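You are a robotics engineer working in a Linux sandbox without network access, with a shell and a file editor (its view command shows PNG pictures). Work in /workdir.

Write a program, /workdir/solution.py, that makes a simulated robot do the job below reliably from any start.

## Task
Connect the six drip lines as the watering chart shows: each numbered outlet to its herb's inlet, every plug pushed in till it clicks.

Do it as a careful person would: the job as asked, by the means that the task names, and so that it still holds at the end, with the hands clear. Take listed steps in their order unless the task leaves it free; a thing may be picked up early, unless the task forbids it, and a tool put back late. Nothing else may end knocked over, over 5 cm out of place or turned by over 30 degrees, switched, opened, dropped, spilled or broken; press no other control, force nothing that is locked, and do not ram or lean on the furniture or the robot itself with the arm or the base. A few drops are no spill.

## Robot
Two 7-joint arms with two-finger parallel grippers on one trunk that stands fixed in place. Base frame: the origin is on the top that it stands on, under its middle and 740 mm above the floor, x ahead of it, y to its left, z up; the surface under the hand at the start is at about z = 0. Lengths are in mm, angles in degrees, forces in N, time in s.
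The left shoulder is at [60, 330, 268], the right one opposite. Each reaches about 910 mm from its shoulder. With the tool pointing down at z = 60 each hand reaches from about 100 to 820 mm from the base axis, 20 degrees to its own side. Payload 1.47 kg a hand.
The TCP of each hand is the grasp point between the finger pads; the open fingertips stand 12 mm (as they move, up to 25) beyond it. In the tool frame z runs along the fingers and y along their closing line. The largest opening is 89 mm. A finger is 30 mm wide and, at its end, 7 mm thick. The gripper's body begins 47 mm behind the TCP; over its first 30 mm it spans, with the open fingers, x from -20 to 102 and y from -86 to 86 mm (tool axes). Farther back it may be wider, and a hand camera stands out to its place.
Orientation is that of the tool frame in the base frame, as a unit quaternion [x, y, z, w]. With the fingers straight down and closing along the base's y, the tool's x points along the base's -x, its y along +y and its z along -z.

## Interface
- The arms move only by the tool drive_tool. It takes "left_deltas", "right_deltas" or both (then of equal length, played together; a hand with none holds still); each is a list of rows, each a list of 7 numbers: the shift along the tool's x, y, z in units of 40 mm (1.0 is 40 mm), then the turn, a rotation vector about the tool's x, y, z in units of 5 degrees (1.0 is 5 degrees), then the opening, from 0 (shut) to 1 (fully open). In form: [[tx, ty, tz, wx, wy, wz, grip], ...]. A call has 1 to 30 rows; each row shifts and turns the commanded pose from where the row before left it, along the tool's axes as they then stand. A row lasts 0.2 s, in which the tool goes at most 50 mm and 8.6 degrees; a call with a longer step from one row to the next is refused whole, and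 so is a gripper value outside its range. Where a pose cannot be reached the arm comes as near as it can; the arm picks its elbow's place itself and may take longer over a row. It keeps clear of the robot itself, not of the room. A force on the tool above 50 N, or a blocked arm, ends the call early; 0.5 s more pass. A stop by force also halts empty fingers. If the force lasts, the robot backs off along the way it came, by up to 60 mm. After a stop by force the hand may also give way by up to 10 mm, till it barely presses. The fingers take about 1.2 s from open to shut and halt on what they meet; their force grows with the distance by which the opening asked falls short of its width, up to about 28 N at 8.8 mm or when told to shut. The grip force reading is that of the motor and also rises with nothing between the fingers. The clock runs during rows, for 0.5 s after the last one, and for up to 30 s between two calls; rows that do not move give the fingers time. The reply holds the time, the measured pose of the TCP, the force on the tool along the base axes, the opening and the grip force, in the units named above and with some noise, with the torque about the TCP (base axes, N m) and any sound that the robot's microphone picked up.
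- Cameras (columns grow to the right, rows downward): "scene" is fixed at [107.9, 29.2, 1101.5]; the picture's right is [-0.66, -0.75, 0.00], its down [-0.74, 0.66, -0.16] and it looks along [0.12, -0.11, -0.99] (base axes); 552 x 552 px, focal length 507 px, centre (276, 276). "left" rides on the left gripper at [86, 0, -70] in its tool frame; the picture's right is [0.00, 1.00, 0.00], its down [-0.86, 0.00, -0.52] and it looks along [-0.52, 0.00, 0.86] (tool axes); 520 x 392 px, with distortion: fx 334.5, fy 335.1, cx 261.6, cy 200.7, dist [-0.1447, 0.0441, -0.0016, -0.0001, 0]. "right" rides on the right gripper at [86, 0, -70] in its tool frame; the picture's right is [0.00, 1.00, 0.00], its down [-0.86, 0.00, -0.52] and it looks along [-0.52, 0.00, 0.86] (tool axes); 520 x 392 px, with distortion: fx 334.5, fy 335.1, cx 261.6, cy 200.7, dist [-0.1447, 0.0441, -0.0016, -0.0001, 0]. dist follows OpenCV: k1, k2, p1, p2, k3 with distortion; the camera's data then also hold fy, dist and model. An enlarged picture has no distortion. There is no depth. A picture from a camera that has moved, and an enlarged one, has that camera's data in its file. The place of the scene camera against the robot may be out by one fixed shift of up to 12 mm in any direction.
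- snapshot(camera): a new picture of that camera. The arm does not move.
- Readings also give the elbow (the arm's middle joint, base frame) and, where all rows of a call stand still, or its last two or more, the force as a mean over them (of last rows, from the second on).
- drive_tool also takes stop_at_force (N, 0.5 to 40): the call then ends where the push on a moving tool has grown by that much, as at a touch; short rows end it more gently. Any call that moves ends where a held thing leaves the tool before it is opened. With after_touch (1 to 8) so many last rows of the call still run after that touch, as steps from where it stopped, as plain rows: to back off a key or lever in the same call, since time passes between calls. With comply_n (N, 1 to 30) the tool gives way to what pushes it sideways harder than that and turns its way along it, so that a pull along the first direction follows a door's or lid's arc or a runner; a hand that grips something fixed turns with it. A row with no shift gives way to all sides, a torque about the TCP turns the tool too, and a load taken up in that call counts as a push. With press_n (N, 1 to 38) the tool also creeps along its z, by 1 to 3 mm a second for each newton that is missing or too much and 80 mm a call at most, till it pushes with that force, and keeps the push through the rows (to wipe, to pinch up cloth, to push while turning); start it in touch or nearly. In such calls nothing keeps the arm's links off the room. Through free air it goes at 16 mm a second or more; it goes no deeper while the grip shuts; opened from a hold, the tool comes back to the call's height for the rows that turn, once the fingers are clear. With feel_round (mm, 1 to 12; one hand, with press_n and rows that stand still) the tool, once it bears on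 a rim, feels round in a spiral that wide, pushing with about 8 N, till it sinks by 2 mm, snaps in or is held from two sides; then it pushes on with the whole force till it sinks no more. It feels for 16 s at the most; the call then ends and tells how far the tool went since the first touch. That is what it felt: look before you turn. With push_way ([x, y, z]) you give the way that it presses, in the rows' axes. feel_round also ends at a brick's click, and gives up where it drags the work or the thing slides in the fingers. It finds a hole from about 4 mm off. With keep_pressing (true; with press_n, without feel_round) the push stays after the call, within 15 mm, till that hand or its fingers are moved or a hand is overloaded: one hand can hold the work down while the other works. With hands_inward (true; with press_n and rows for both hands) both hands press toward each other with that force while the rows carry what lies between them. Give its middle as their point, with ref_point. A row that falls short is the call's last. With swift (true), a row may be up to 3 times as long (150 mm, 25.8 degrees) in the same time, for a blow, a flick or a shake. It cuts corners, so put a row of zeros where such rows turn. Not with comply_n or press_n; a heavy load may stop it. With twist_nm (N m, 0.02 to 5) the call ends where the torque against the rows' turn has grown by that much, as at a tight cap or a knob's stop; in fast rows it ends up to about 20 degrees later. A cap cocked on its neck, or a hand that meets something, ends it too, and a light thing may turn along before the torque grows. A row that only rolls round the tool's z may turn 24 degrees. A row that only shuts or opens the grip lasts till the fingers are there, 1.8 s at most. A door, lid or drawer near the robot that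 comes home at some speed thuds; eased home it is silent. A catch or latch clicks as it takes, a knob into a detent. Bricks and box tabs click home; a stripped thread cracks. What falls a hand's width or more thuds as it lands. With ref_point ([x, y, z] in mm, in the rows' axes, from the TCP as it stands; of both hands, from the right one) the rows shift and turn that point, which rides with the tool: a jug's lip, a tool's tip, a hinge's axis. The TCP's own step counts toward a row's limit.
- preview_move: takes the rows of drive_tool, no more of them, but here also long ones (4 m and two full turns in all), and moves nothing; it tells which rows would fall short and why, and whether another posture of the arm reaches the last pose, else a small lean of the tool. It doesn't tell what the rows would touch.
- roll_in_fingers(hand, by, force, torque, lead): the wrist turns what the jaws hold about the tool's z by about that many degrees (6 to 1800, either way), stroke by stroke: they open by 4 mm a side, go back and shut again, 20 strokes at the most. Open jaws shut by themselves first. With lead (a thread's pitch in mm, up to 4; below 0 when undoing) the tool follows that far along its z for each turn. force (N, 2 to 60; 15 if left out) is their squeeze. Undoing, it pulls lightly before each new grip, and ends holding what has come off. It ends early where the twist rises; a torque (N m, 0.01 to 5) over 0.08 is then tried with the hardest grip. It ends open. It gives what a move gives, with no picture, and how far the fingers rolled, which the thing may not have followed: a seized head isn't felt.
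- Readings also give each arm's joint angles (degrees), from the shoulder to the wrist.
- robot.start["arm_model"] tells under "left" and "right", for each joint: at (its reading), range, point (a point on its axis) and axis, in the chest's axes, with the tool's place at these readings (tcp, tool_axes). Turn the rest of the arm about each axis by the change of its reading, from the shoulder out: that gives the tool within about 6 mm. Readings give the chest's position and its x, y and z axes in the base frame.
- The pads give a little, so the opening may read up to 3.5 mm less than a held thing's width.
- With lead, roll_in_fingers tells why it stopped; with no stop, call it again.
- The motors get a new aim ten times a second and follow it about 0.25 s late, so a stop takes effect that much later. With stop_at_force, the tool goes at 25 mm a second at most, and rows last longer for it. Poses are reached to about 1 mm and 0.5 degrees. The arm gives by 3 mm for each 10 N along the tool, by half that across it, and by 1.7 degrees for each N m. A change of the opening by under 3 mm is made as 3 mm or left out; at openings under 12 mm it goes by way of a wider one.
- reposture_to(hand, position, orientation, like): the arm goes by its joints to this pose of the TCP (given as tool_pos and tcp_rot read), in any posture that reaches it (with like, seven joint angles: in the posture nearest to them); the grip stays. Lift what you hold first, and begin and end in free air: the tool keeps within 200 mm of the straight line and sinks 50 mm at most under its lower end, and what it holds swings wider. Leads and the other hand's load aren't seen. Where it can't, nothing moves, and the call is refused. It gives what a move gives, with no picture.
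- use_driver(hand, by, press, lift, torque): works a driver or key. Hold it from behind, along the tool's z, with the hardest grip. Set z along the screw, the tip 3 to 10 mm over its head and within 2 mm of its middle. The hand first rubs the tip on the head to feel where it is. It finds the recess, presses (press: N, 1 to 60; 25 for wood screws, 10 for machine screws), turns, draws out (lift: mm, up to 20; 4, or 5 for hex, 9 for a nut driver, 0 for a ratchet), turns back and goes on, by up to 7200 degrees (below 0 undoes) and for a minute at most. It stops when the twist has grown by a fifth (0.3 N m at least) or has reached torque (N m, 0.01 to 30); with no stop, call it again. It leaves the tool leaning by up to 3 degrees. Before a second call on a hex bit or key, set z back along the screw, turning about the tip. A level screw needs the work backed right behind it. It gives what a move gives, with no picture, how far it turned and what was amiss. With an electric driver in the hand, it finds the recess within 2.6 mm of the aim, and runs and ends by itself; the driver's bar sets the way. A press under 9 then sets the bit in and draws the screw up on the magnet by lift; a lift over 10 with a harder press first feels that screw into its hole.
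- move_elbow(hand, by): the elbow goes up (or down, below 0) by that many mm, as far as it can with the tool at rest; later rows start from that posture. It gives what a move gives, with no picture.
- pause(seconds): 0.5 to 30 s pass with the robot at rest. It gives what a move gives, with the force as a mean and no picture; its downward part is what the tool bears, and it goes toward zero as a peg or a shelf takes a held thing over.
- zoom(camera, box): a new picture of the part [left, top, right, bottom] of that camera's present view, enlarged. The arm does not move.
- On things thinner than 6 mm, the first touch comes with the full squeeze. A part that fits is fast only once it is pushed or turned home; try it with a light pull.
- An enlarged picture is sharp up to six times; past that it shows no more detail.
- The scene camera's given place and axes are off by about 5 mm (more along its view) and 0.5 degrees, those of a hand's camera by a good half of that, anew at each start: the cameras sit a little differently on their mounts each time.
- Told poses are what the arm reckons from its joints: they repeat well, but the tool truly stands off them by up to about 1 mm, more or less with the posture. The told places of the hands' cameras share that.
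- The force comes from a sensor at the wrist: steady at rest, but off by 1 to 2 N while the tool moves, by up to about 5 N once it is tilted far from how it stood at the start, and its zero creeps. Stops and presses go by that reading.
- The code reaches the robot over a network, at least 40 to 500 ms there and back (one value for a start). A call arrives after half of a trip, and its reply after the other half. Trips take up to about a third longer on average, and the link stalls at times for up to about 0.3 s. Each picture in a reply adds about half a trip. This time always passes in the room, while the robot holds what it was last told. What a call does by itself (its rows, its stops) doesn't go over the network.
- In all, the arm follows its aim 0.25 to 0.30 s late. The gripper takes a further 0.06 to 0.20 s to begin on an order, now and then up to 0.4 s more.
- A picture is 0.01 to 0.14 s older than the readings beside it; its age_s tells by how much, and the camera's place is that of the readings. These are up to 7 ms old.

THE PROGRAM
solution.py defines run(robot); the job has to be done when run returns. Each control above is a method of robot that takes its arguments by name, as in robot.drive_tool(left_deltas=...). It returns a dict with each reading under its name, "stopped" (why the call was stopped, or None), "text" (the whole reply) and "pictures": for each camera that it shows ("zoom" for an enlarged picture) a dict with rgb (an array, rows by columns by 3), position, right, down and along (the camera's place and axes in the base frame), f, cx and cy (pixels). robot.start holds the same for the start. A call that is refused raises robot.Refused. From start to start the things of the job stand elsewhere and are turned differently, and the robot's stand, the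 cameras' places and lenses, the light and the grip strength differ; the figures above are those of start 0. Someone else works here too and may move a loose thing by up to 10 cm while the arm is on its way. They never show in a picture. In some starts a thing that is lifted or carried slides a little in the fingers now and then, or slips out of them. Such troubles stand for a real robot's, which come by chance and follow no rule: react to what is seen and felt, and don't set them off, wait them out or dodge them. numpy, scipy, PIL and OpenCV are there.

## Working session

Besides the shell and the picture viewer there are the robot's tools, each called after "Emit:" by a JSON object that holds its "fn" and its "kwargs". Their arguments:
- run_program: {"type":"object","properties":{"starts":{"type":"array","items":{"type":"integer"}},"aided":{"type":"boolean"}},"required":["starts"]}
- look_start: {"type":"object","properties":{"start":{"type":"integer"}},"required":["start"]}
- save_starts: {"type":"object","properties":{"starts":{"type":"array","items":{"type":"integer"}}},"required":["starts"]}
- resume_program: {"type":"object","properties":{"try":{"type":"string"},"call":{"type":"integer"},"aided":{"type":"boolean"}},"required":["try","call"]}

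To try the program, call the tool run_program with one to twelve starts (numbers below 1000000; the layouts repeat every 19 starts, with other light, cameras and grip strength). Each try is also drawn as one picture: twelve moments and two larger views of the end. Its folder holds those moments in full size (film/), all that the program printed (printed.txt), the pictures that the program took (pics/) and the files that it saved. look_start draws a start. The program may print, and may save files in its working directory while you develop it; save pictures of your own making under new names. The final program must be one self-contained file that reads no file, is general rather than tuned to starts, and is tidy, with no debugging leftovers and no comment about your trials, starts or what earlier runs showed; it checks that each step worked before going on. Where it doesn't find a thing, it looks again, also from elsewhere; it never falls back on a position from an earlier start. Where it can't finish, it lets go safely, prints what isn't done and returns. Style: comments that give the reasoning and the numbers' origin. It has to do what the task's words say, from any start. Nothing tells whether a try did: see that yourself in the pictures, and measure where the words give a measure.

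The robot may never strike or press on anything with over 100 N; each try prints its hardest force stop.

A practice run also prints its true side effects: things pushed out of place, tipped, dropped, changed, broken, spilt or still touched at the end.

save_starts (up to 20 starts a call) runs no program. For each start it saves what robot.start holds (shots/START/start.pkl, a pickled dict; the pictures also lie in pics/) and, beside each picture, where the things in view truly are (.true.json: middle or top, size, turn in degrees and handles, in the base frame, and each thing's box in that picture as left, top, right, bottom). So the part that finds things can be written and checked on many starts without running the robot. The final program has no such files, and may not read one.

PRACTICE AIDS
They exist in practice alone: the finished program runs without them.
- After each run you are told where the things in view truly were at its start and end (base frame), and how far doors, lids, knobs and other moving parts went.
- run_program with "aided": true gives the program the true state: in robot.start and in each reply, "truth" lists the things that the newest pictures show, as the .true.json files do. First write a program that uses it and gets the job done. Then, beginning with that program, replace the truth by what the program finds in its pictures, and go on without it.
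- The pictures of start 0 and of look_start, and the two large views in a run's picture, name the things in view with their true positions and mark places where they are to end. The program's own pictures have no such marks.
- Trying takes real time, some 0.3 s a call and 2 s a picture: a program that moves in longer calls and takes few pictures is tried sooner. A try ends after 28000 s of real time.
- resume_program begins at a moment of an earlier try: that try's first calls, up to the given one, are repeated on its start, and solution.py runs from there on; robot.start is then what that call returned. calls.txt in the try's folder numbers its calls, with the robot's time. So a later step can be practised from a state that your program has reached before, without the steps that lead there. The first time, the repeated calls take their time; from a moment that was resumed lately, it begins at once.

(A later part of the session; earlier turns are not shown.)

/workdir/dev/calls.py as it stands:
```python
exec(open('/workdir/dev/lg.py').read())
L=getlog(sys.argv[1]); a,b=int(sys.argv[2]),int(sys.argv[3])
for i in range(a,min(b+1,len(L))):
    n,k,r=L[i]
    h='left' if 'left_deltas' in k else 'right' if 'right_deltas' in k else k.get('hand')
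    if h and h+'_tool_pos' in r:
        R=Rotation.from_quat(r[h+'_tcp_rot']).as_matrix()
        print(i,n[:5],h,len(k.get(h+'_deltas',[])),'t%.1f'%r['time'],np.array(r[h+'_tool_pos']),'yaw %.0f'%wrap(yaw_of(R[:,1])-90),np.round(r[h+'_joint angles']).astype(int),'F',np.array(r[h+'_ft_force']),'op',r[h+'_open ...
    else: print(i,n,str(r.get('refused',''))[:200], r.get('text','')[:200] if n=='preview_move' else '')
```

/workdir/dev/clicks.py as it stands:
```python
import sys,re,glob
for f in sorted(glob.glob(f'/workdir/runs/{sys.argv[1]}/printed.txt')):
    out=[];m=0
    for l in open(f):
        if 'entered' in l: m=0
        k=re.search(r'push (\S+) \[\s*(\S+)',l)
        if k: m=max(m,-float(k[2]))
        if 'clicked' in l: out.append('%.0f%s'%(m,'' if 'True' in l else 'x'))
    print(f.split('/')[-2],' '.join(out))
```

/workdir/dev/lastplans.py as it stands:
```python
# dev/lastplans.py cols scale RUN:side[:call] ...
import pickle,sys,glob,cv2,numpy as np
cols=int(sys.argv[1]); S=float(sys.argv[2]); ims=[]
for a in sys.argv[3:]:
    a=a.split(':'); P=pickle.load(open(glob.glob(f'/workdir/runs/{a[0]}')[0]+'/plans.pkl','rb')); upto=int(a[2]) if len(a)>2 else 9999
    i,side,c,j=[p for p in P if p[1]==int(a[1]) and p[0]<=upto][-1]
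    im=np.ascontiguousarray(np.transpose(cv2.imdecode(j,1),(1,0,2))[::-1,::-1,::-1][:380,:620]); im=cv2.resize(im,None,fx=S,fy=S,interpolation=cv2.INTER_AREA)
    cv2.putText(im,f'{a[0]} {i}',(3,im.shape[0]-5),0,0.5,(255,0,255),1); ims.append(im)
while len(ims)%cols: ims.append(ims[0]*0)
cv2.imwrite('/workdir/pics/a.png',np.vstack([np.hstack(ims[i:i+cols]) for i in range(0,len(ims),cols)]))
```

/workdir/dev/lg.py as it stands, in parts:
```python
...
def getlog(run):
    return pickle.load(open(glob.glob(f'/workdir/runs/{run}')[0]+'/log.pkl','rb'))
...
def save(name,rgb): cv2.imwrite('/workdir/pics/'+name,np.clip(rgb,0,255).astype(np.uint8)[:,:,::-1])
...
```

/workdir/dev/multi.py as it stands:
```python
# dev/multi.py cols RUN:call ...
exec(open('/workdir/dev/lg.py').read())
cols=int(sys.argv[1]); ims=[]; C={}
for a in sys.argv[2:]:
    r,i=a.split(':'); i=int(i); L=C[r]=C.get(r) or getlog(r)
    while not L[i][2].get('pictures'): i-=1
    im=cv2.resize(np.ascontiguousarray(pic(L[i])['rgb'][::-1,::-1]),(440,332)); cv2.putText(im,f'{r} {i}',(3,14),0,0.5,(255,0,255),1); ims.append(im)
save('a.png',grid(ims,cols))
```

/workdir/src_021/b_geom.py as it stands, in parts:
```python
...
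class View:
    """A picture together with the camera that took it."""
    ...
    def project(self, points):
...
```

View /workdir/pics/a.png

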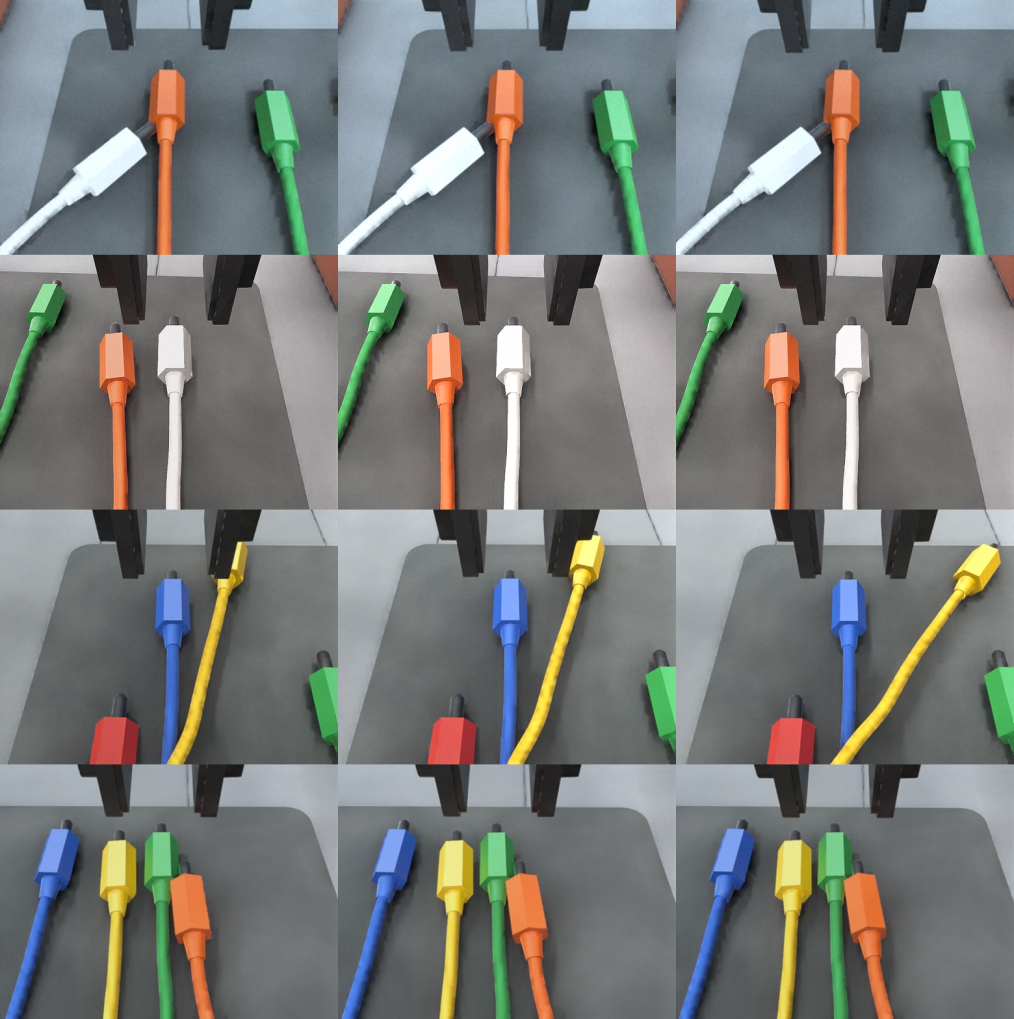

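```bash
cd /workdir && f() { awk -F'[][]' -v a=$2 -v b=$3 '$2>=a && $2<=b' runs/021_start$1/printed.txt | grep -vE "hop|settle|loose" | sed -E 's/\[[-0-9. ]{38,}\]//' | cut -c1-190; }; f 5 535 587; echo; f 5 725 778 | grep -v push; echo; f 7 236 285; echo; f 7 745 765;
```

```text
[537] STEP t=848 connect white [ 321. -492.    9.] ('inlet 4 from the left', 'right', False) 0 7.0
[539] close [ 320.2 -491.8    9.7] yaw -118.1 pitch 0.1 roll -0.2 clarity 3.88 
[542] pick [ 320.4 -492.1    9.2] yaw -118.2 pitch 0.4 roll 0.2 clarity 3.77 lean 0  
[544]    down [0.6 0.2 0.2] [-0.2  0.2  0.8] True
[546] shut 16.0 [-2.1  0.8  6. ] 29.1 None
[550] ring [-1.9  0.8 -0. ] clarity 2.06 
[550] in hand [-2.4  0.2 -0.3] tip [-2.5 -0.4  1.1] yaw -1.3 pitch 3.1 roll 3.8 clarity 2.63 opening 16.0 
[552] ring [-0.2  0.1  0.3] clarity 2.04 
[552] in hand [ 1.   0.4 -0.4] tip [0.9 0.2 0.8] yaw -0.6 pitch 2.8 roll 3.0 clarity 2.67 opening 16.0 
[555] laid [1.1 0.2 0.8] 16.0
[557] Trying again: the white plug sits badly in the fingers.
[560] STEP t=889 connect white [ 319. -509.    9.] ('inlet 4 from the left', 'right', False) 0 7.0
[562] close [ 318. -505.   28.] yaw -68.4 pitch -6.8 roll -3.8 clarity 3.50 
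[565] pick [ 318.  -504.1   30.1] yaw -68.7 pitch -7.8 roll -3.4 clarity 3.33 lean 0  
[567]    down [ 0.1 -0.3 -2.8] [-0.3  0.  -0.3] False
[569] shut 15.6 [-0.2 -0.1 -0.3] 46.8 None
[573] ring [-0.1  0.2  0.2] clarity 2.02 
[573] in hand [-0.9  0.4 -0. ] tip [-0.9  0.3  0.5] yaw -0.2 pitch 1.3 roll 1.4 clarity 2.66 opening 15.6 
[575] entered 4.1 [ 4.1 -0.2 -0.3] [-3.4  1.   1.2] False
[575]    push 4.1 [-3.3  1.2  1.2] [-0.3 -0.2  0.1] [ 4.1 -0.2 -0.3]
[576]    push 4.2 [-10.8  -0.8   5.8] [0.3 0.2 0.2] [ 4.2 -0.2 -0.3]
[576] corrected 4.5
[577] clicked False depth 8.8 [ 8.8 -0.1 -2.3] [-0.1 -0.3 -2. ]
[580] ring [-0.4  0.  -0.3] clarity 2.01 
[580] in hand [-3.6  0.2  0.8] tip [-3.6 -0.   1.4] yaw -0.4 pitch 1.5 roll 0.9 clarity 2.62 opening 15.6 
[582] ring [ 0.9 -0.1 -0.1] clarity 1.99 
[582] in hand [ 0.7 -0.2 -0.4] tip [ 0.6 -1.   1.1] yaw -1.8 pitch 3.5 roll 2.2 clarity 2.55 opening 15.6 
[585] laid [ 0.7 -0.8  0. ] 15.6
[587] Trying again: the white plug sits badly in the fingers.

[726] STEP t=1158 connect white [ 338. -490.    9.] ('inlet 4 from the left', 'right', False) 0 7.0
[728] close [ 335.5 -488.5   27. ] yaw -75.6 pitch -18.0 roll -24.0 clarity 3.41 
[731] pick [ 335.4 -485.5   34.5] yaw -78.4 pitch -29.3 roll -26.2 clarity 3.96 lean 0  
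[733]    down [-0.1 -0.7 -2.8] [ 0.  -0.2 -0.6] False
[735] shut 14.4 [-0.2 -0.2 -0.6] 52.6 None
[739] ring [-0.8 -0.   0.2] clarity 1.71 
[739] in hand [-0.3 -0.   1. ] tip [-0.7 -0.5 -3.4] yaw -1.1 pitch -10.1 roll -27.2 clarity 3.01 opening 14.4 
[741] ring [-22.2   0.3   2.9] clarity 0.71 
[741] in hand [-1.5  0.4  1. ] tip [-1.5  0.3  0.6] yaw -0.1 pitch -1.1 roll 28.3 clarity 3.24 opening 14.4 
[743] entered 2.9 [ 2.9  0.5 -1.6] [-3.9 -0.7 -2.3] False
[745] corrected 3.6
[747] clicked False depth 8.5 [ 8.5  0.1 -2.3] [-6.1 -0.4 -0.2]
[750] ring [-19.3   0.    2.3] clarity 0.92 
[750] in hand [-2.3  0.   0.4] tip [-2.3  0.1 -0.1] yaw 0.3 pitch -1.1 roll 29.1 clarity 3.36 opening 14.0 
[752] entered 3.4 [ 3.4  0.6 -1.4] [-3.4 -0.9 -2.9] False
[766] clicked False depth 15.7 [15.7  0.1 -0.8] [-1.5  3.4 -2.7]
[769] ring [ 7.4  0.4 -0.8] clarity 1.18 
[769] in hand [-6.6 -0.6 -0.2] tip [-6.7 -0.1 -2.2] yaw 1.1 pitch -4.7 roll -27.3 clarity 3.23 opening 13.6 
[771] ring [0.8 0.6 0.2] clarity 0.69 
[771] in hand [-5.6 -0.4  0.7] tip [-5.6 -0.8 -1. ] yaw -1.0 pitch -3.7 roll 23.0 clarity 3.57 opening 13.6 
[773] ring [ 6.5  0.8 -2.8] clarity 0.19 
[773] in hand [ 0.3 -0.1  0.1] tip [ 0.3 -0.1  0.1] yaw 0.1 pitch 0.0 roll 23.9 clarity 3.61 opening 13.6 
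[776] laid [-0.4 -1.2  0.9] 13.6
[778] Trying again: the white plug sits badly in the fingers.

[236]    push 8.5 [-17.2   2.8   2.6] [-0.   0.4 -0.2] [ 8.5  0.4 -1.3]
[237]    push 9.0 [-19.8   1.6   1.6] [-0.3  0.3  0.3] [ 9.   0.3 -1.3]
[238] heard snap
[238]    push 13.2 [-16.8  -0.1   0.1] [ 0.1 -0.5  0.1] [13.2  0.6 -1. ]
[239] clicked True depth 13.3 [13.3  0.7 -0.6] [-5.  -1.  -2.5]
[242] seated? outlet 4 from the left blue [ 1.4 -0.1 -1.2] clarity 3.28
[246] STEP t=416 connect white [ 289. -262.    9.] ('outlet 1 from the left', 'right', False) 0 7.0
[248] close [ 288.8 -262.3   10.6] yaw -82.0 pitch 4.5 roll 0.1 clarity 4.02 
[251] pick [ 288.9 -262.5   10. ] yaw -82.0 pitch 5.0 roll 0.3 clarity 4.12 lean 0  
[253]    down [-0.6 -0.2  1.2] [-0.3 -0.3  0.8] True
[255] shut 16.1 [ 0.2 -1.5  5.8] 29.8 None
[260] laid [ 26.1 172.6   6.4] 14.0
[262] Trying again: stopped in row 20 (right hand): the force on the tool passed its limit at 56 N (the readings are from after the stop); the commanded pose is now the measured one.
[265] STEP t=461 connect white [ 341. -118.    9.] ('outlet 1 from the left', 'right', False) 0 7.0
[267] close [ 340.  -117.6   12. ] yaw -16.3 pitch -8.8 roll -6.2 clarity 4.12 
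[270] pick [ 340.4 -117.6   11.2] yaw -14.7 pitch -6.3 roll -3.6 clarity 3.58 lean 0  
[272]    down [-0.8 -0.3 -0.3] [0.8 0.1 1.6] True
[274] shut 16.1 [-1.5 -6.7  8.2] 31.5 None
[278] ring [1.3 0.5 1.1] clarity 2.25 
[278] in hand [0.2 0.4 0.3] tip [ 0.  -0.9  3. ] yaw -3.0 pitch 6.1 roll 6.4 clarity 2.54 opening 16.1 
[280] ring [-0.6 -0.1  0.6] clarity 2.36 
[280] in hand [-0.3  0.1 -0.2] tip [-0.4 -0.1  1.5] yaw -0.4 pitch 3.9 roll 3.3 clarity 2.88 opening 16.1 
[283] laid [ 8.5 55.8 15.5] 16.1
[285] Trying again: the white plug sits badly in the fingers.

[745]    push 13.0 [-1.1 -0.5 -0.8] [-0.   0.1 -0.1] [13.  -0.4 -0.5]
[746]    push 15.7 [-0.8 -0.1 -0.8] [-0.   0.1 -0.1] [15.7  0.2 -0.9]
[747]    push 18.6 [-0.9 -0.5 -0.6] [0.1 0.1 0.4] [18.6 -0.1 -0.7]
[748]    push 20.6 [-1.  -0.9 -0.9] [-0.1  0.1 -0.1] [20.6  0.1 -1.3]
[749]    push 23.2 [-2.1 -0.7 -1.1] [ 0.1 -0.2  0.1] [23.2 -0.4 -1.5]
[750]    push 23.3 [-5.3  0.1  0.3] [-0.  -0.2  0. ] [23.3 -0.4 -2.2]
[751]    push 24.2 [-9.1  0.4  0.7] [-0.1  0.3 -0.3] [24.2 -0.2 -3.3]
[752]    push 25.1 [-10.5  -1.2  -0.8] [-0.2  0.5 -0.2] [25.1 -0.2 -4.3]
[753] clicked False depth 25.1 [25.1 -0.1 -3.1] [-3.9 -0.1 -1.5]
[756] ring [-0.5 -0.1  0. ] clarity 0.86 
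[756] in hand [-3.5 -0.6  0.5] tip [-3.5 -0.5  1.3] yaw 0.4 pitch 1.9 roll 26.9 clarity 2.09 opening 14.0 
[758] ring [-1.1 -0.   0.4] clarity 0.95 
[758] in hand [-0.7 -0.2 -0.8] tip [-1.1 -0.7  3.1] yaw -1.0 pitch 9.0 roll 28.3 clarity 1.95 opening 14.0 
[760] ring [-12.8   0.3   6.9] clarity 0.68 
[760] in hand [-4.8 -0.9  0.2] tip [-5.7  0.   6.3] yaw 2.1 pitch 14.1 roll 15.6 clarity 2.16 opening 14.0 
[763] laid [-0.1 -0.1 16.9] 14.0
[765] Trying again: the white plug sits badly in the fingers.
```

```bash
cd /workdir && python3 dev/calls.py 021_start7 255 259 | cut -c1-200;  awk -F'[][]' '$2>=715 && $2<=744' runs/021_start7/printed.txt | grep -vE "hop|settle|loose|push" | sed -E 's/\[[-0-9. ]{38,}\]//' | cut -c1-190; python3 dev/lastplans.py 3 0.95 021_start5:-1:537 021_start5:-1:560 021_start5:-1:726 021_start7:-1:246 021_start7:-1:265 021_start7:1:730; cp pics/a.png pics/b.png; python3 dev/multi.py 4 021_start5:550 021_start5:552 021_start5:582 021_start5:741 021_start7:278 021_start7:280 021_start7:740 021_start7:760
```

```text
255 drive right 1 t432.7 [ 288.  -247.6   29.8] yaw -82 [ -7 -18  39 172   0  27 -67] F [ 0.2 -1.5  5.8] op 16.1  
256 drive right 3 t434.1 [ 286.1 -248.2   79.7] yaw -82 [  2 -31  31 170   7  42 -74] F [-0.1  0.  -0.6] op 16.1  
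257 drive right 20 t439.0 [364.6  92.4  72.2] yaw -3 [ 17  30  44 114 -38  51 -94] F [ 0.4 -0.3 -0.4] op 16.1  stopped in row 20 (right hand): the force on the tool passed its limit at 56 N (the readi
258 drive right 3 t440.4 [339.4 127.9  83.4] yaw 1 [ 19  30  46 113 -38  49 -94] F [-0.1 -0.6 -0.5] op 16.1  
259 drive right 30 t449.9 [314.1 -74.3  81.3] yaw -28 [  -2  -10   52  152   -3   33 -100] F [ 0.4  0.7 -0.5] op 14.0  stopped in row 24 (right hand): the force on the tool changed by as much as was a
[716] shut 14.5 [1.8 1.6 3.2] 31.4 None
[720] ring [0.  1.1 0.4] clarity 1.82 
[720] in hand [ 5.8  1.  -0.7] tip [ 4.9  0.3 -7.1] yaw -1.8 pitch -15.0 roll -20.2 clarity 2.72 opening 14.5 
[722] ring [ 1.8 -0.2 -1.1] clarity 1.22 
[722] in hand [-0.3 -0.6  0.3] tip [-0.3 -0.6  0. ] yaw -0.1 pitch -0.7 roll -20.4 clarity 2.90 opening 14.5 
[724] entered 4.8 [ 4.8 -0.3  0.2] [-1.2 -0.6 -0.6] False
[735] clicked False depth 27.1 [27.1  2.2 -2. ] [-2.8 -0.3 -0.1]
[738] ring [17.1 -0.7  0.1] clarity 0.43 
[738] in hand [ 0.9 -0.2  0.9] tip [ 0.8 -0.9  3.7] yaw -1.7 pitch 6.3 roll 27.1 clarity 1.87 opening 13.6 
[740] ring [-0.6 -0.2 -0.2] clarity 1.00 
[740] in hand [-1.6 -0.3  1. ] tip [-1.6 -0.7  1.7] yaw -0.8 pitch 1.5 roll -29.3 clarity 1.98 opening 13.6 
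[742] entered 5.7 [ 5.7  0.4 -0.2] [-1.2 -0.5 -0.5] False
```

View /workdir/pics/a.png

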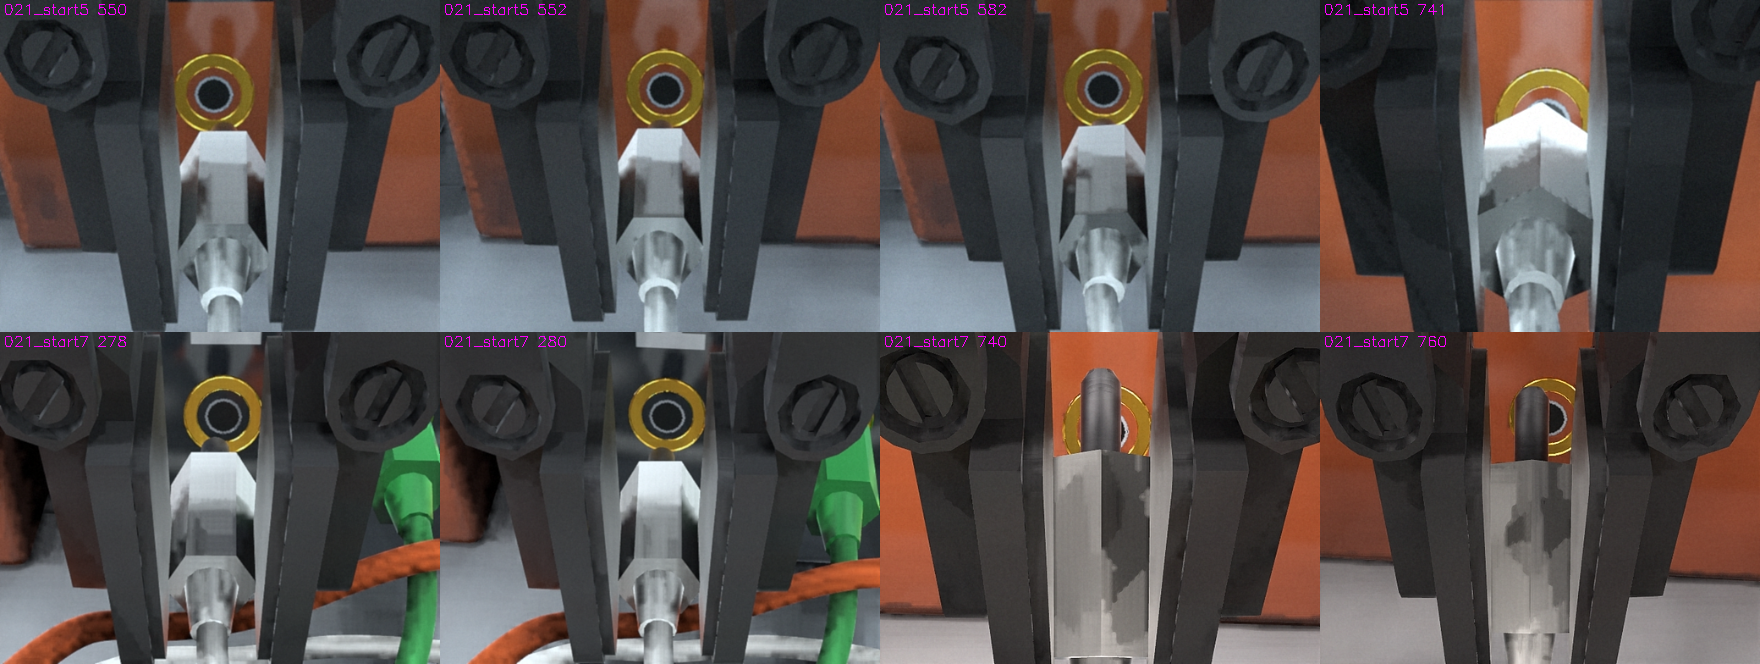

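View /workdir/pics/b.png

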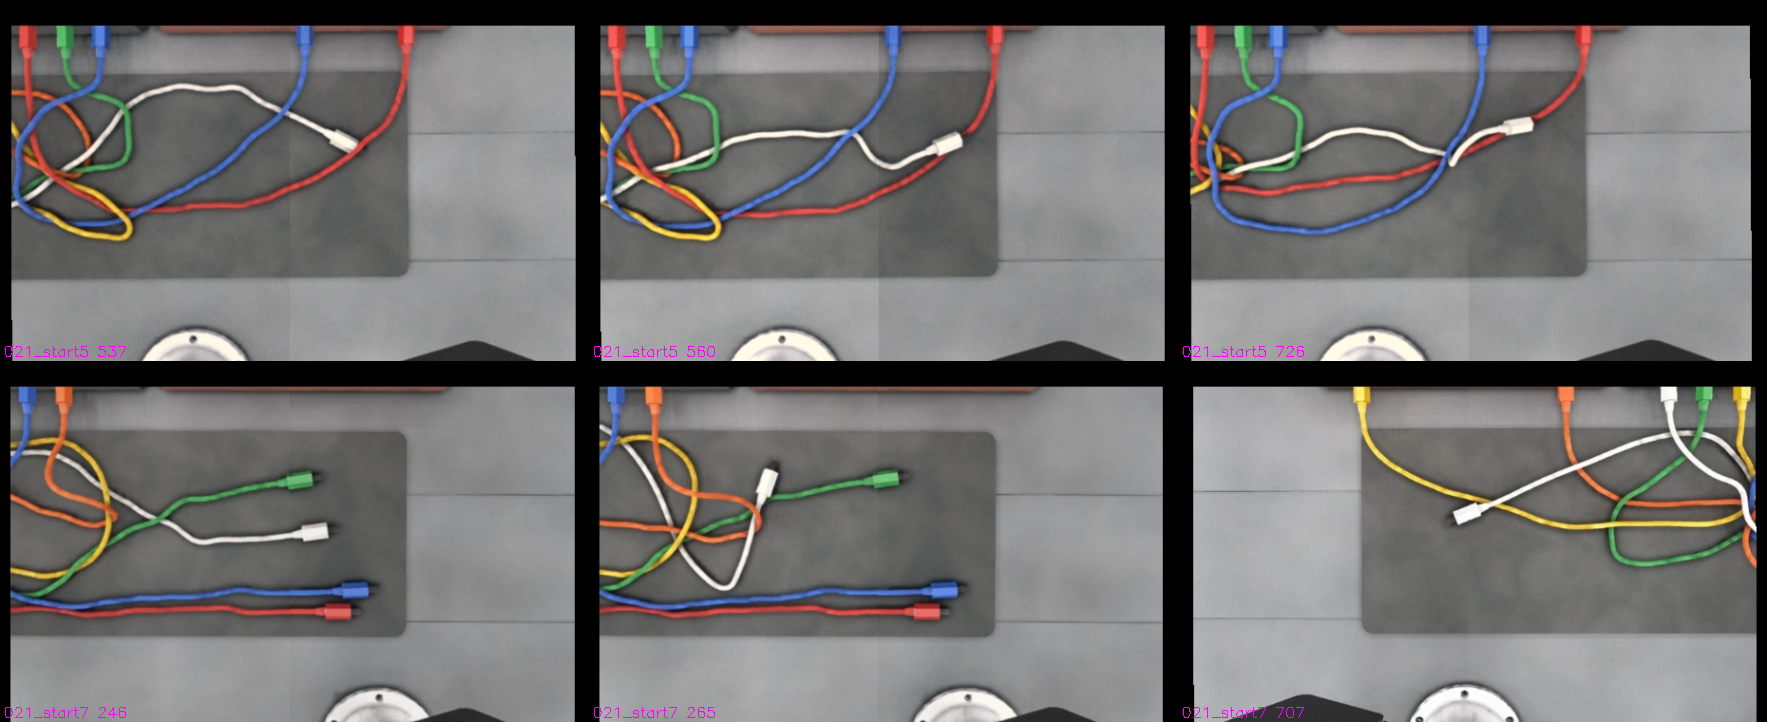

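```bash
cd /workdir && cat > /tmp/t.py <<'EOF'
exec(open('/workdir/dev/lg.py').read())
L=getlog('021_start7')
for i in (256,257,258):
    print(L[i][2]['text'][:330]); print({k:v for k,v in L[i][2].items() if 'elbow' in k or k=='left_tool_pos'})
print(len(L[257][1]['right_deltas']), L[257][1]['right_deltas'][0])
p=dict(L[0][2]['pictures']['scene']); p['rgb']=cv2.imdecode(p['rgb'],1); v=View(p)
im=cv2.resize(v.rgb,None,fx=2,fy=2)
for q in ([0,0,0],[60,0,0],[120,0,0],L[257][2]['right_elbow']):
    u=v.project(q)*2; cv2.circle(im,tuple(int(t) for t in u),5,(255,0,255),2)
save('a.png',im); print(v.eye)
EOF
python3 /tmp/t.py; ls runs/021_start7 runs/021_start7/film
```

```text
time: 434.1
left_tool_pos: [279.6, 442.1, 332.0]
left_tcp_rot: [0.707, -0.707, 0.002, 0.0]
left_ft_force: [-0.4, 0.0, -0.4]
left_wrist_torque: [-0.02, -0.07, 0.0]
left_opening: 20.7
left_grip_force: 0.1
left_joint angles: [7.0, -17.9, -25.4, 116.1, 172.6, -80.2, 74.0]
left_elbow: [17.8, 357.9, 561.1]
right_tool_pos: [286.1, -248
{'left_tool_pos': [279.6, 442.1, 332.0], 'left_elbow': [17.8, 357.9, 561.1], 'right_elbow': [-54.9, -307.0, 542.2]}
time: 439.0
left_tool_pos: [279.4, 442.4, 332.1]
left_tcp_rot: [0.707, -0.707, 0.002, 0.0]
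left_ft_force: [-0.3, -0.2, 0.0]
left_wrist_torque: [0.02, -0.07, 0.0]
left_opening: 20.7
left_grip_force: 0.0
left_joint angles: [7.0, -17.9, -25.4, 116.1, 172.6, -80.2, 74.0]
left_elbow: [17.8, 357.9, 561.1]
right_tool_pos: [364.6, 92.4,
{'left_tool_pos': [279.4, 442.4, 332.1], 'left_elbow': [17.8, 357.9, 561.1], 'right_elbow': [219.8, -244.0, 503.9]}
time: 440.4
left_tool_pos: [279.4, 442.4, 332.0]
left_tcp_rot: [0.707, -0.707, 0.002, 0.0]
left_ft_force: [-0.4, -0.2, -0.1]
left_wrist_torque: [0.01, -0.07, 0.01]
left_opening: 20.7
left_grip_force: 0.1
left_joint angles: [7.0, -17.9, -25.4, 116.2, 172.6, -80.2, 73.9]
left_elbow: [17.8, 357.9, 561.1]
right_tool_pos: [339.4, 127
{'left_tool_pos': [279.4, 442.4, 332.0], 'left_elbow': [17.8, 357.9, 561.1], 'right_elbow': [217.0, -237.0, 502.9]}
20 [0.446388, 0.13238, -0.099273, -0.137632, 0.039516, -0.816688, 0.0]
[  31.1  122.2 1048.8]
runs/021_start7:
calls.txt
film
film.png
log.pkl
pics
plans.pkl
printed.txt
solution.py

runs/021_start7/film:
00_0s.png
01_45s.png
02_90s.png
03_140s.png
04_224s.png
05_309s.png
06_477s.png
07_657s.png
08_816s.png
09_953s.png
10_1179s.png
11_1342s.png
```

View /workdir/pics/a.png

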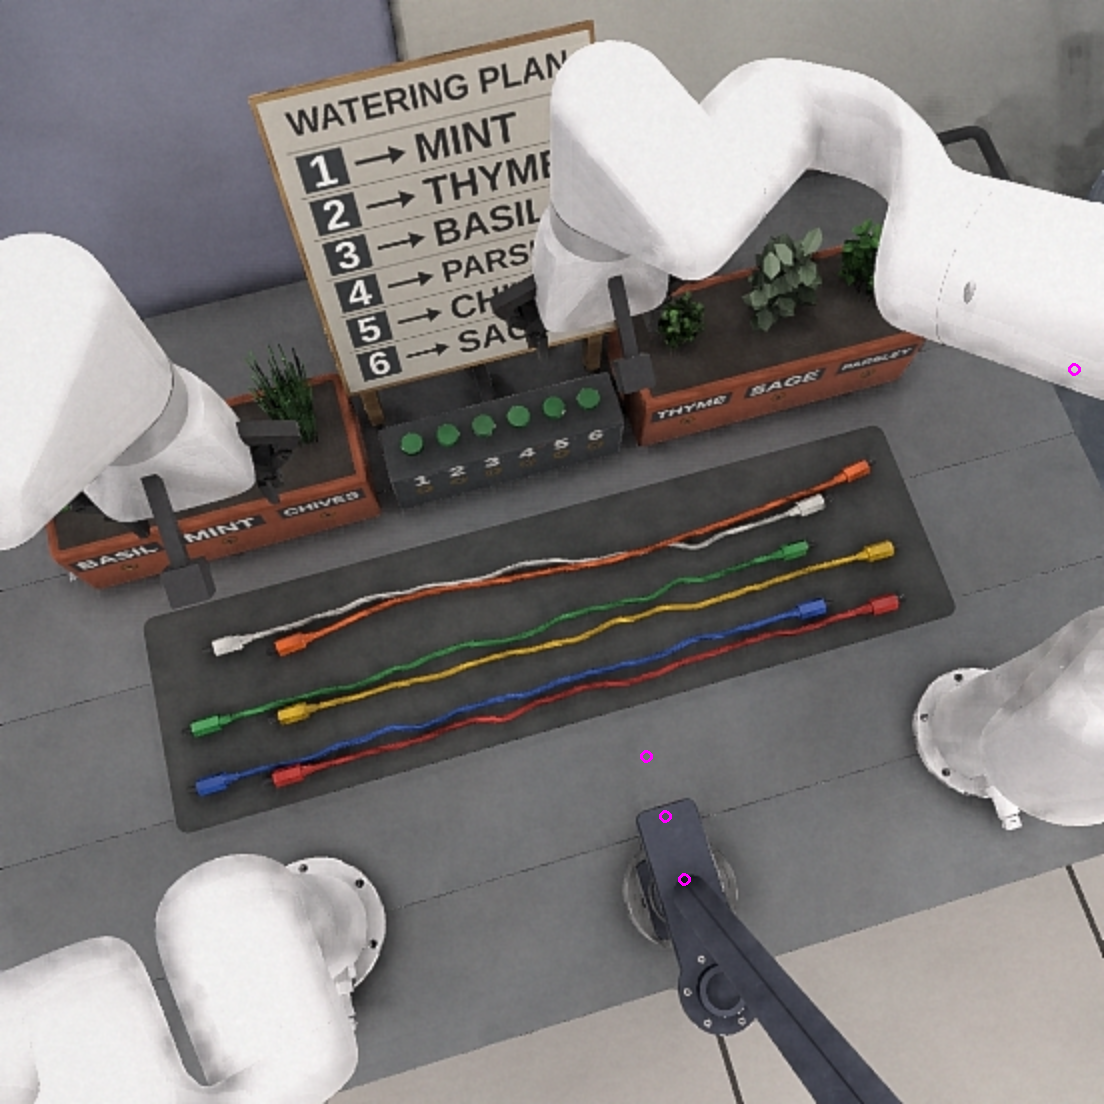

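View /workdir/runs/021_start7/film.png

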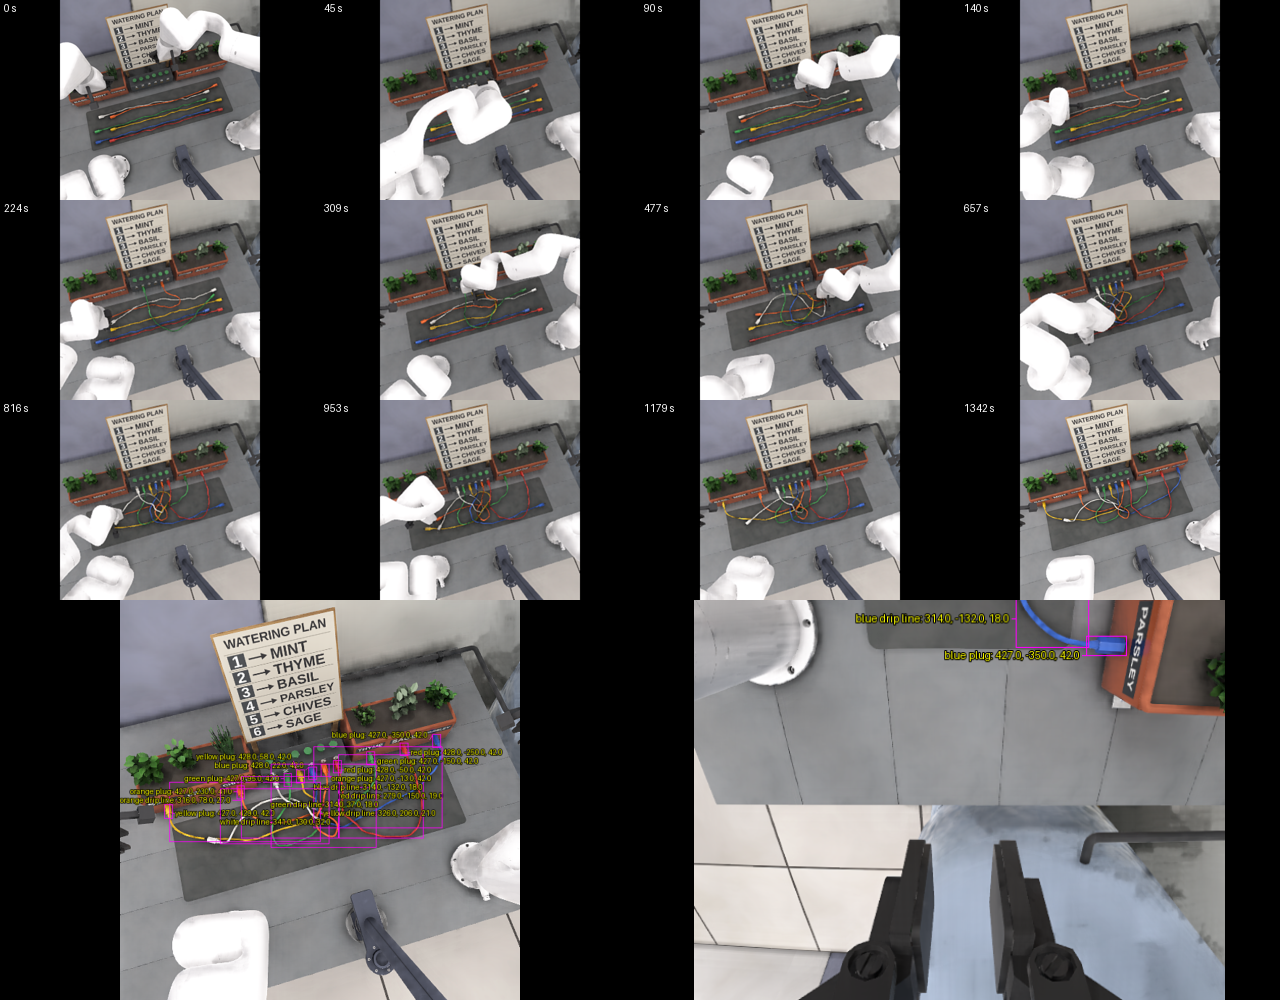

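```bash
cd /workdir && f() { awk -F'[][]' -v a=$2 -v b=$3 '$2>=a && $2<=b' runs/021_start$1/printed.txt | grep -E "$4" | sed -E 's/\[[-0-9. ]{38,}\]//; s/ from the left//' | cut -c1-190; }; f 5 238 536 "STEP|loose -1|Trying|laid"; python3 dev/calls.py 021_start5 293 298 | cut -c1-200; echo; f 10 1 330 "STEP|close"; echo; f 11 685 715 "clicked|seated|push|in hand"; python3 dev/lastplans.py 3 0.95 021_start10:-1:170 021_start10:-1:240 021_start10:-1:273 021_start10:-1:374 021_start5:-1:240 021_start5:-1:300
```

```text
[240] loose -1 r(217,-505|-87 0.99 0.00) b(242,-432|-87 0.99 0.00) w(396,-515|-96 0.98 0.00)
[240] STEP t=375 shift white [ 396. -515.    9.] ('inlet 4', 'right', False) 90 12
[251] laid [-1.8 -0.3  1.3] 26.0
[256] loose -1 r(217,-504|-87 0.99 0.00) b(242,-432|-87 0.99 0.00) w(321,-491|-120 0.96 0.00)
[260] STEP t=411 connect red [ 217. -504.    9.] ('inlet 6', 'right', True) 0 7.0
[298] STEP t=466 connect red [185. -27.   9.] ('outlet 4', 'right', True) 0 7.0
[302] Trying again: the right arm fell short.
[307] STEP t=487 connect red [185. -27.   9.] ('outlet 4', 'left', False) 0 7.0
[346] STEP t=556 shift blue [239. 187.   9.] ('outlet 6', 'left', True) -90 12
[364] laid [-1.   2.1  1.5] 26.0
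[376] STEP t=609 connect blue [272. 137.   9.] ('outlet 6', 'left', False) 0 7.0
[384] Trying again: the fingers came down on something else.
[389] STEP t=629 shift blue [271. 138.   9.] ('outlet 6', 'left', False) -90 12
[400] laid [-0.7  1.5  0.4] 26.0
[405] STEP t=658 connect blue [227. 121.   9.] ('outlet 6', 'left', False) 0 7.0
[447] loose -1 b(246,-491|-87 0.99 0.00)
[458] loose -1 b(246,-491|-87 0.98 0.00)
[458] STEP t=733 connect green [306. 195.   9.] ('inlet 3', 'left', False) 0 7.0
[490] loose -1 b(245,-490|-87 0.99 0.00)
[501] loose -1 b(246,-492|-87 0.98 0.00)
[501] STEP t=796 connect blue [ 246. -492.    9.] ('inlet 5', 'right', False) 0 7.0
293 drive right 4 t458.7 [ 408.6 -547.9  113.7] yaw 0 [ 87 -50 -95 118 122 -60  18] F [ 0.2  0.1 -0.3] op 20.4  
294 zoom  
295 drive right 20 t463.6 [ 278.7 -562.1  332.7] yaw -90 [ 47 -20 -74 103 161 -83  66] F [ 0.   0.1 -0.3] op 20.4  
296 drive left 8 t465.9 [290.5 158.  386.5] yaw 90 [ -6 -49  10 135  38  92 -88] F [0.2 0.  0.1] op 88.8  
297 zoom  
298 zoom  

[33] STEP t=63 connect white [368. 233.   9.] ('outlet 2', 'left', False) 0 7.0
[36] close [369.8 230.7   9.8] yaw 90.4 pitch 0.0 roll 0.0 clarity 4.07 
[65] STEP t=112 connect orange [329. 220.   9.] ('outlet 4', 'left', False) 0 7.0
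[67] close [329.8 218.6  10. ] yaw 89.9 pitch 0.4 roll -0.1 clarity 3.56 true [ 0.2  0.4 -1. ] tilt 90
[97] STEP t=158 connect green [290. 224.   9.] ('outlet 6', 'left', False) 0 7.0
[99] close [292.  222.    9.5] yaw 90.4 pitch 0.4 roll -0.3 clarity 3.03 true [ 0.   1.  -0.5] tilt 90
[129] STEP t=204 connect yellow [ 274. -469.    9.] ('outlet 5', 'right', False) 0 7.0
[131] close [ 274.2 -466.6    9.4] yaw -90.3 pitch 0.6 roll 0.4 clarity 3.78 true [-1.2  0.6 -0.4] tilt 90
[160] STEP t=249 connect red [ 204. -450.    9.] ('outlet 3', 'right', True) 0 7.0
[169] close [ 202.5 -447.8    9.5] yaw -91.0 pitch 0.9 roll -0.1 clarity 3.19 true [ 0.5 -0.2 -0.5] tilt 90
[195] STEP t=302 connect blue [224. 239.   9.] ('inlet 2', 'left', False) 0 7.0
[197] close [223.9 237.7   9.5] yaw 91.4 pitch 0.7 roll -0.1 clarity 3.10 true [ 0.1  0.3 -0.5] tilt 90
[226] STEP t=349 connect blue [ 238. -376.    9.] ('outlet 1', 'right', True) 0 7.0
[235] close [ 235.7 -374.3    8.8] yaw -89.4 pitch 0.8 roll -0.2 clarity 3.08 true [1.3 0.3 0.1] tilt 90
[273] STEP t=420 shift green [ 375. -190.    9.] ('inlet 5', 'right', False) -90 12
[276] close [ 371.9 -188.    14.7] yaw -29.7 pitch -15.5 roll -5.8 clarity 2.41 true [ 1.3 -1.6 -4.4] tilt 90
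[276] Trying again: the green plug lies too close to the boxes.
[280] STEP t=439 shift green [ 375. -190.    9.] ('inlet 5', 'right', False) 90 12
[287] STEP t=453 shift green [ 374. -190.    9.] ('inlet 5', 'right', False) -100 12
[290] close [ 373.  -181.8    5.1] yaw -30.0 pitch -11.7 roll -0.8 clarity 2.37 true [ 0.2 -7.7  5.1] tilt 90
[290] Trying again: the green plug lies too close to the boxes.
[294] STEP t=473 shift green [ 375. -189.    9.] ('inlet 5', 'right', False) 100 12
[302] STEP t=490 connect yellow [265. 184.   9.] ('inlet 3', 'left', False) 0 7.0
[304] close [265.5 183.2  10.6] yaw 100.1 pitch 0.1 roll -10.2 clarity 3.80 true [ 0.7  0.8 -1.6] tilt 90
[330] STEP t=533 shift white [ 364. -411.    9.] ('inlet 4', 'right', False) 180 7.0

[685]    push 15.1 [-37.9   0.2   1.3] [-0.1  0.1  0.1] [15.1 -0.3 -0.9]
[688] clicked True depth 15.1 [15.1 -0.3 -0.3] [-5.6 -0.3 -2.6]
[691] seated? inlet 6 green [-3.8  0.7 -0.3] clarity 2.83
[694] seated? inlet 1 yellow [ 0.1 -0.4 -0.9] clarity 3.56
[694] seated? inlet 2 red [ 0.7 -0.1 -1. ] clarity 3.05
[694] seated? inlet 3 orange [ 0.1  0.9 -0.4] clarity 3.56
[696] seated? outlet 1 red [ 1.1  0.2 -1. ] clarity 3.32
[696] seated? outlet 2 white [ 1.2 -0.7 -0.8] clarity 4.02
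[696] seated? outlet 3 yellow [ 1.5  0.1 -0.4] clarity 3.73
[712] seated? outlet 4 green [ 0.9  0.9 -1.2] clarity 3.04
[712] seated? outlet 5 orange [ 1.5  0.3 -0.3] clarity 3.53
[712] seated? outlet 6 blue [ 1.6 -0.4 -1.5] clarity 3.52
[714] seated? inlet 4 white [ 1.4 -1.  -0.3] clarity 4.46
[714] seated? inlet 5 blue [ 1.2 -1.3 -1.2] clarity 3.44
[714] seated? inlet 6 green [-2.6 -0.8 -1.2] clarity 3.46
```

View /workdir/pics/a.png

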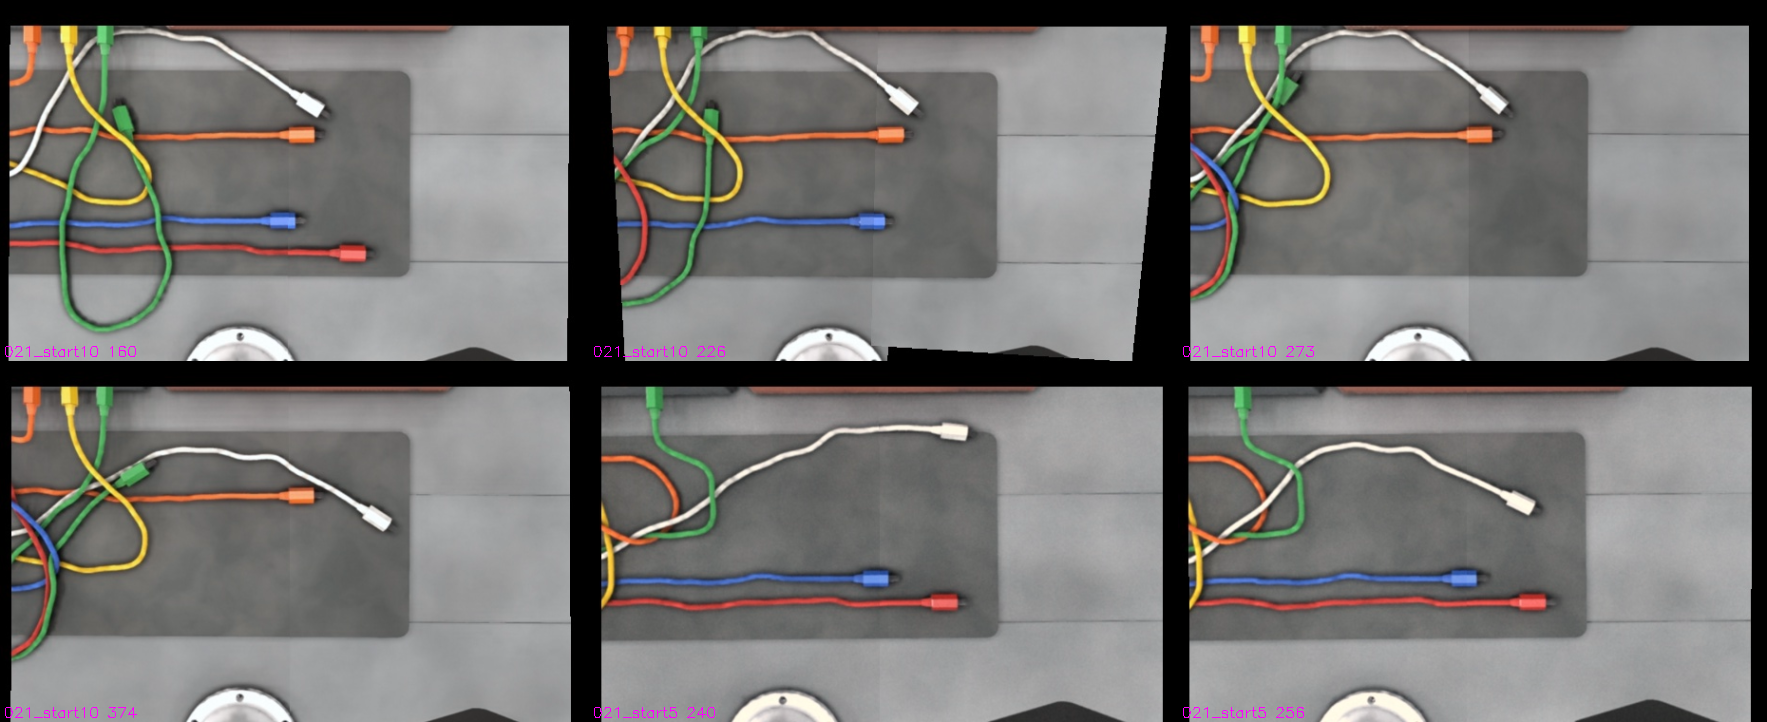

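```bash
cd /workdir && f() { awk -F'[][]' -v a=$2 -v b=$3 '$2>=a && $2<=b' runs/021_start$1/printed.txt | grep -E "$4" | sed -E 's/\[[-0-9. ]{38,}\]//; s/ from the left//' | cut -c1-170; }; f 11 652 692 "."; python3 dev/multi.py 3 021_start11:671 021_start11:691 021_start11:714; cat runs/021_*/printed.txt runs/019_*/printed.txt | grep "seated?" | sed -E 's/.*[a-z] \[ *([-0-9.]+).*/\1/' | sort -n | awk '{a[NR]=$1} END{for(i=1;i<=12;i++) printf "%s ",a[i]; print "... median", a[int(NR/2)], "max", a[NR], NR}'; python3 dev/clicks.py '021*' | tail -15
```

```text
[652] loose -1 g(293,-248|-112 0.97 0.03)
[652] STEP t=1055 connect green [ 293. -248.    9.] ('inlet 6', 'right', True) 0 7.0
[652] settle right True  [-113.  -458.1  474.1]
[654]    hop right [ 17. -54. -20. 138. -16.  94. -86.] [ 17. -54. -20. 138. -16.  94. -86.] [ 280. -402.  332.] 0
[655]    hop right [ 21. -52. -23. 136.  30.  47. -43.] [ 20. -52. -22. 136.  30.  47. -44.] [ 437. -294.  504.] 0
[656]    hop right [ 25. -50. -25. 135.  75.   0.   0.] [ 24. -50. -25. 135.  76.   1.  -0.] [ 489. -455.  582.] 0
[657]    hop right [ 31. -43. -30. 130. 104. -27.  34.] [ 30. -43. -29. 130. 105. -26.  33.] [ 479. -531.  479.] 0
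[658]    hop right [ 39. -37. -35. 125. 132. -55.  68.] [ 37. -36. -34. 125. 134. -54.  67.] [ 401. -502.  359.] 0
[659]    hop right [ 46. -30. -40. 120. 161. -83. 102.] [ 43. -28. -38. 120. 162. -82. 100.] [ 284. -401.  332.] 0
[661] close [ 292.8 -250.2    9.5] yaw -110.5 pitch 0.4 roll 0.0 clarity 3.07 true [-1.4  1.1 -0.5] tilt 90
[664] pick [ 292.6 -250.2    9.2] yaw -110.5 pitch 0.2 roll -0.3 clarity 3.19 lean 0  true [-1.2  1.2 -0.2] tilt 90
[666]    down [-0.9 -0.  -0.1] [-0.4 -0.7  0.2] True
[668] shut 15.8 [-1.4 -1.2  5.6] 28.8 None
[672] ring [ 2.3  0.2 -0.1] clarity 2.20 
[672] in hand [-0.3  0.2 -0. ] tip [-0.3 -0.1 -0.1] yaw -0.5 pitch -0.0 roll -1.0 clarity 2.23 opening 15.8 true [-0.3 -0.  -0.7] tilt 90
[674] entered 2.3 [ 2.3 -0.1  0.4] [-5.8  1.3  0.3] False
[674]    push 2.3 [-4.9  0.9  0.9] [ 0.2  0.2 -0.3] [ 2.3 -0.1  0.4]
[675]    push 4.7 [-6.4 -0.2  2.1] [ 0.2  0.1 -0.1] [ 4.7 -0.   0.6]
[676]    push 5.6 [-9.8  0.   1.1] [ 0.   0.4 -0. ] [ 5.6 -0.1  0.6]
[677]    push 6.3 [-13.9   0.9   2.1] [ 0.1  0.3 -0.1] [ 6.3 -0.2  0.5]
[678]    push 6.7 [-16.7  -0.3   0.9] [-0.3  0.3  0.1] [ 6.7 -0.2  0.5]
[679]    push 7.4 [-21.8  -0.2   2. ] [0.1 0.1 0.1] [ 7.4 -0.3  0.5]
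[680]    push 8.7 [-25.2  -0.5   1.8] [ 0.1  0.4 -0.1] [ 8.7 -0.3 -0.6]
[681]    push 9.3 [-27.6   0.6  -0.3] [-0.2  0.5 -0. ] [ 9.3 -0.3 -0.8]
[682]    push 10.8 [-29.9  -0.6   1. ] [ 0.4  0.2 -0.1] [10.8 -0.5 -0.9]
[683]    push 12.4 [-32.   -0.3  -0.8] [-0.2  0.4 -0. ] [12.4 -0.5 -1.2]
[684]    push 14.9 [-32.1   0.2  -0.4] [ 0.  -0.3  0.2] [14.9 -0.4 -0.8]
[685] heard snap
[685]    push 15.1 [-37.9   0.2   1.3] [-0.1  0.1  0.1] [15.1 -0.3 -0.9]
[688] clicked True depth 15.1 [15.1 -0.3 -0.3] [-5.6 -0.3 -2.6]
[691] seated? inlet 6 green [-3.8  0.7 -0.3] clarity 2.83
-4.1 -3.8 -3.7 -3.3 -2.6 -2.6 -2.6 -2.1 -2. -2. -1.9 -1.8 ... median 0.8 max 4.3 393
021_start10 20 20 14 18 12 14 10 16
021_start11 17 23 15 11 15 20 9 18 17 9 9 38
021_start12 15 13 20 16 21 16 28 21 20 10 17 10
021_start13 14 21 17 16 10 21 18 17 18 15 18 10
021_start14 24 13 10 20 9 20 20 23 11 12 11
021_start15 17 14 14 20 11x 13 14 12 9 12 10 12
021_start16 12 19 14 19 10 19 14 12 12 16 14 14
021_start17 15 10 14 9 18 18 11 35 12 12 17 8
021_start3 16 27 13 16 20 16 12 18 31 11 15 22
021_start5 16 11 21 16 21 15 20 16 18 11x 17 13 13x 34x
021_start7 14 14 10 20 13 13 10 11 21 16 20 22x 10x
021_start9 21 15 11 15 11x 35x 10 20 9 15 14 10 28 23
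```

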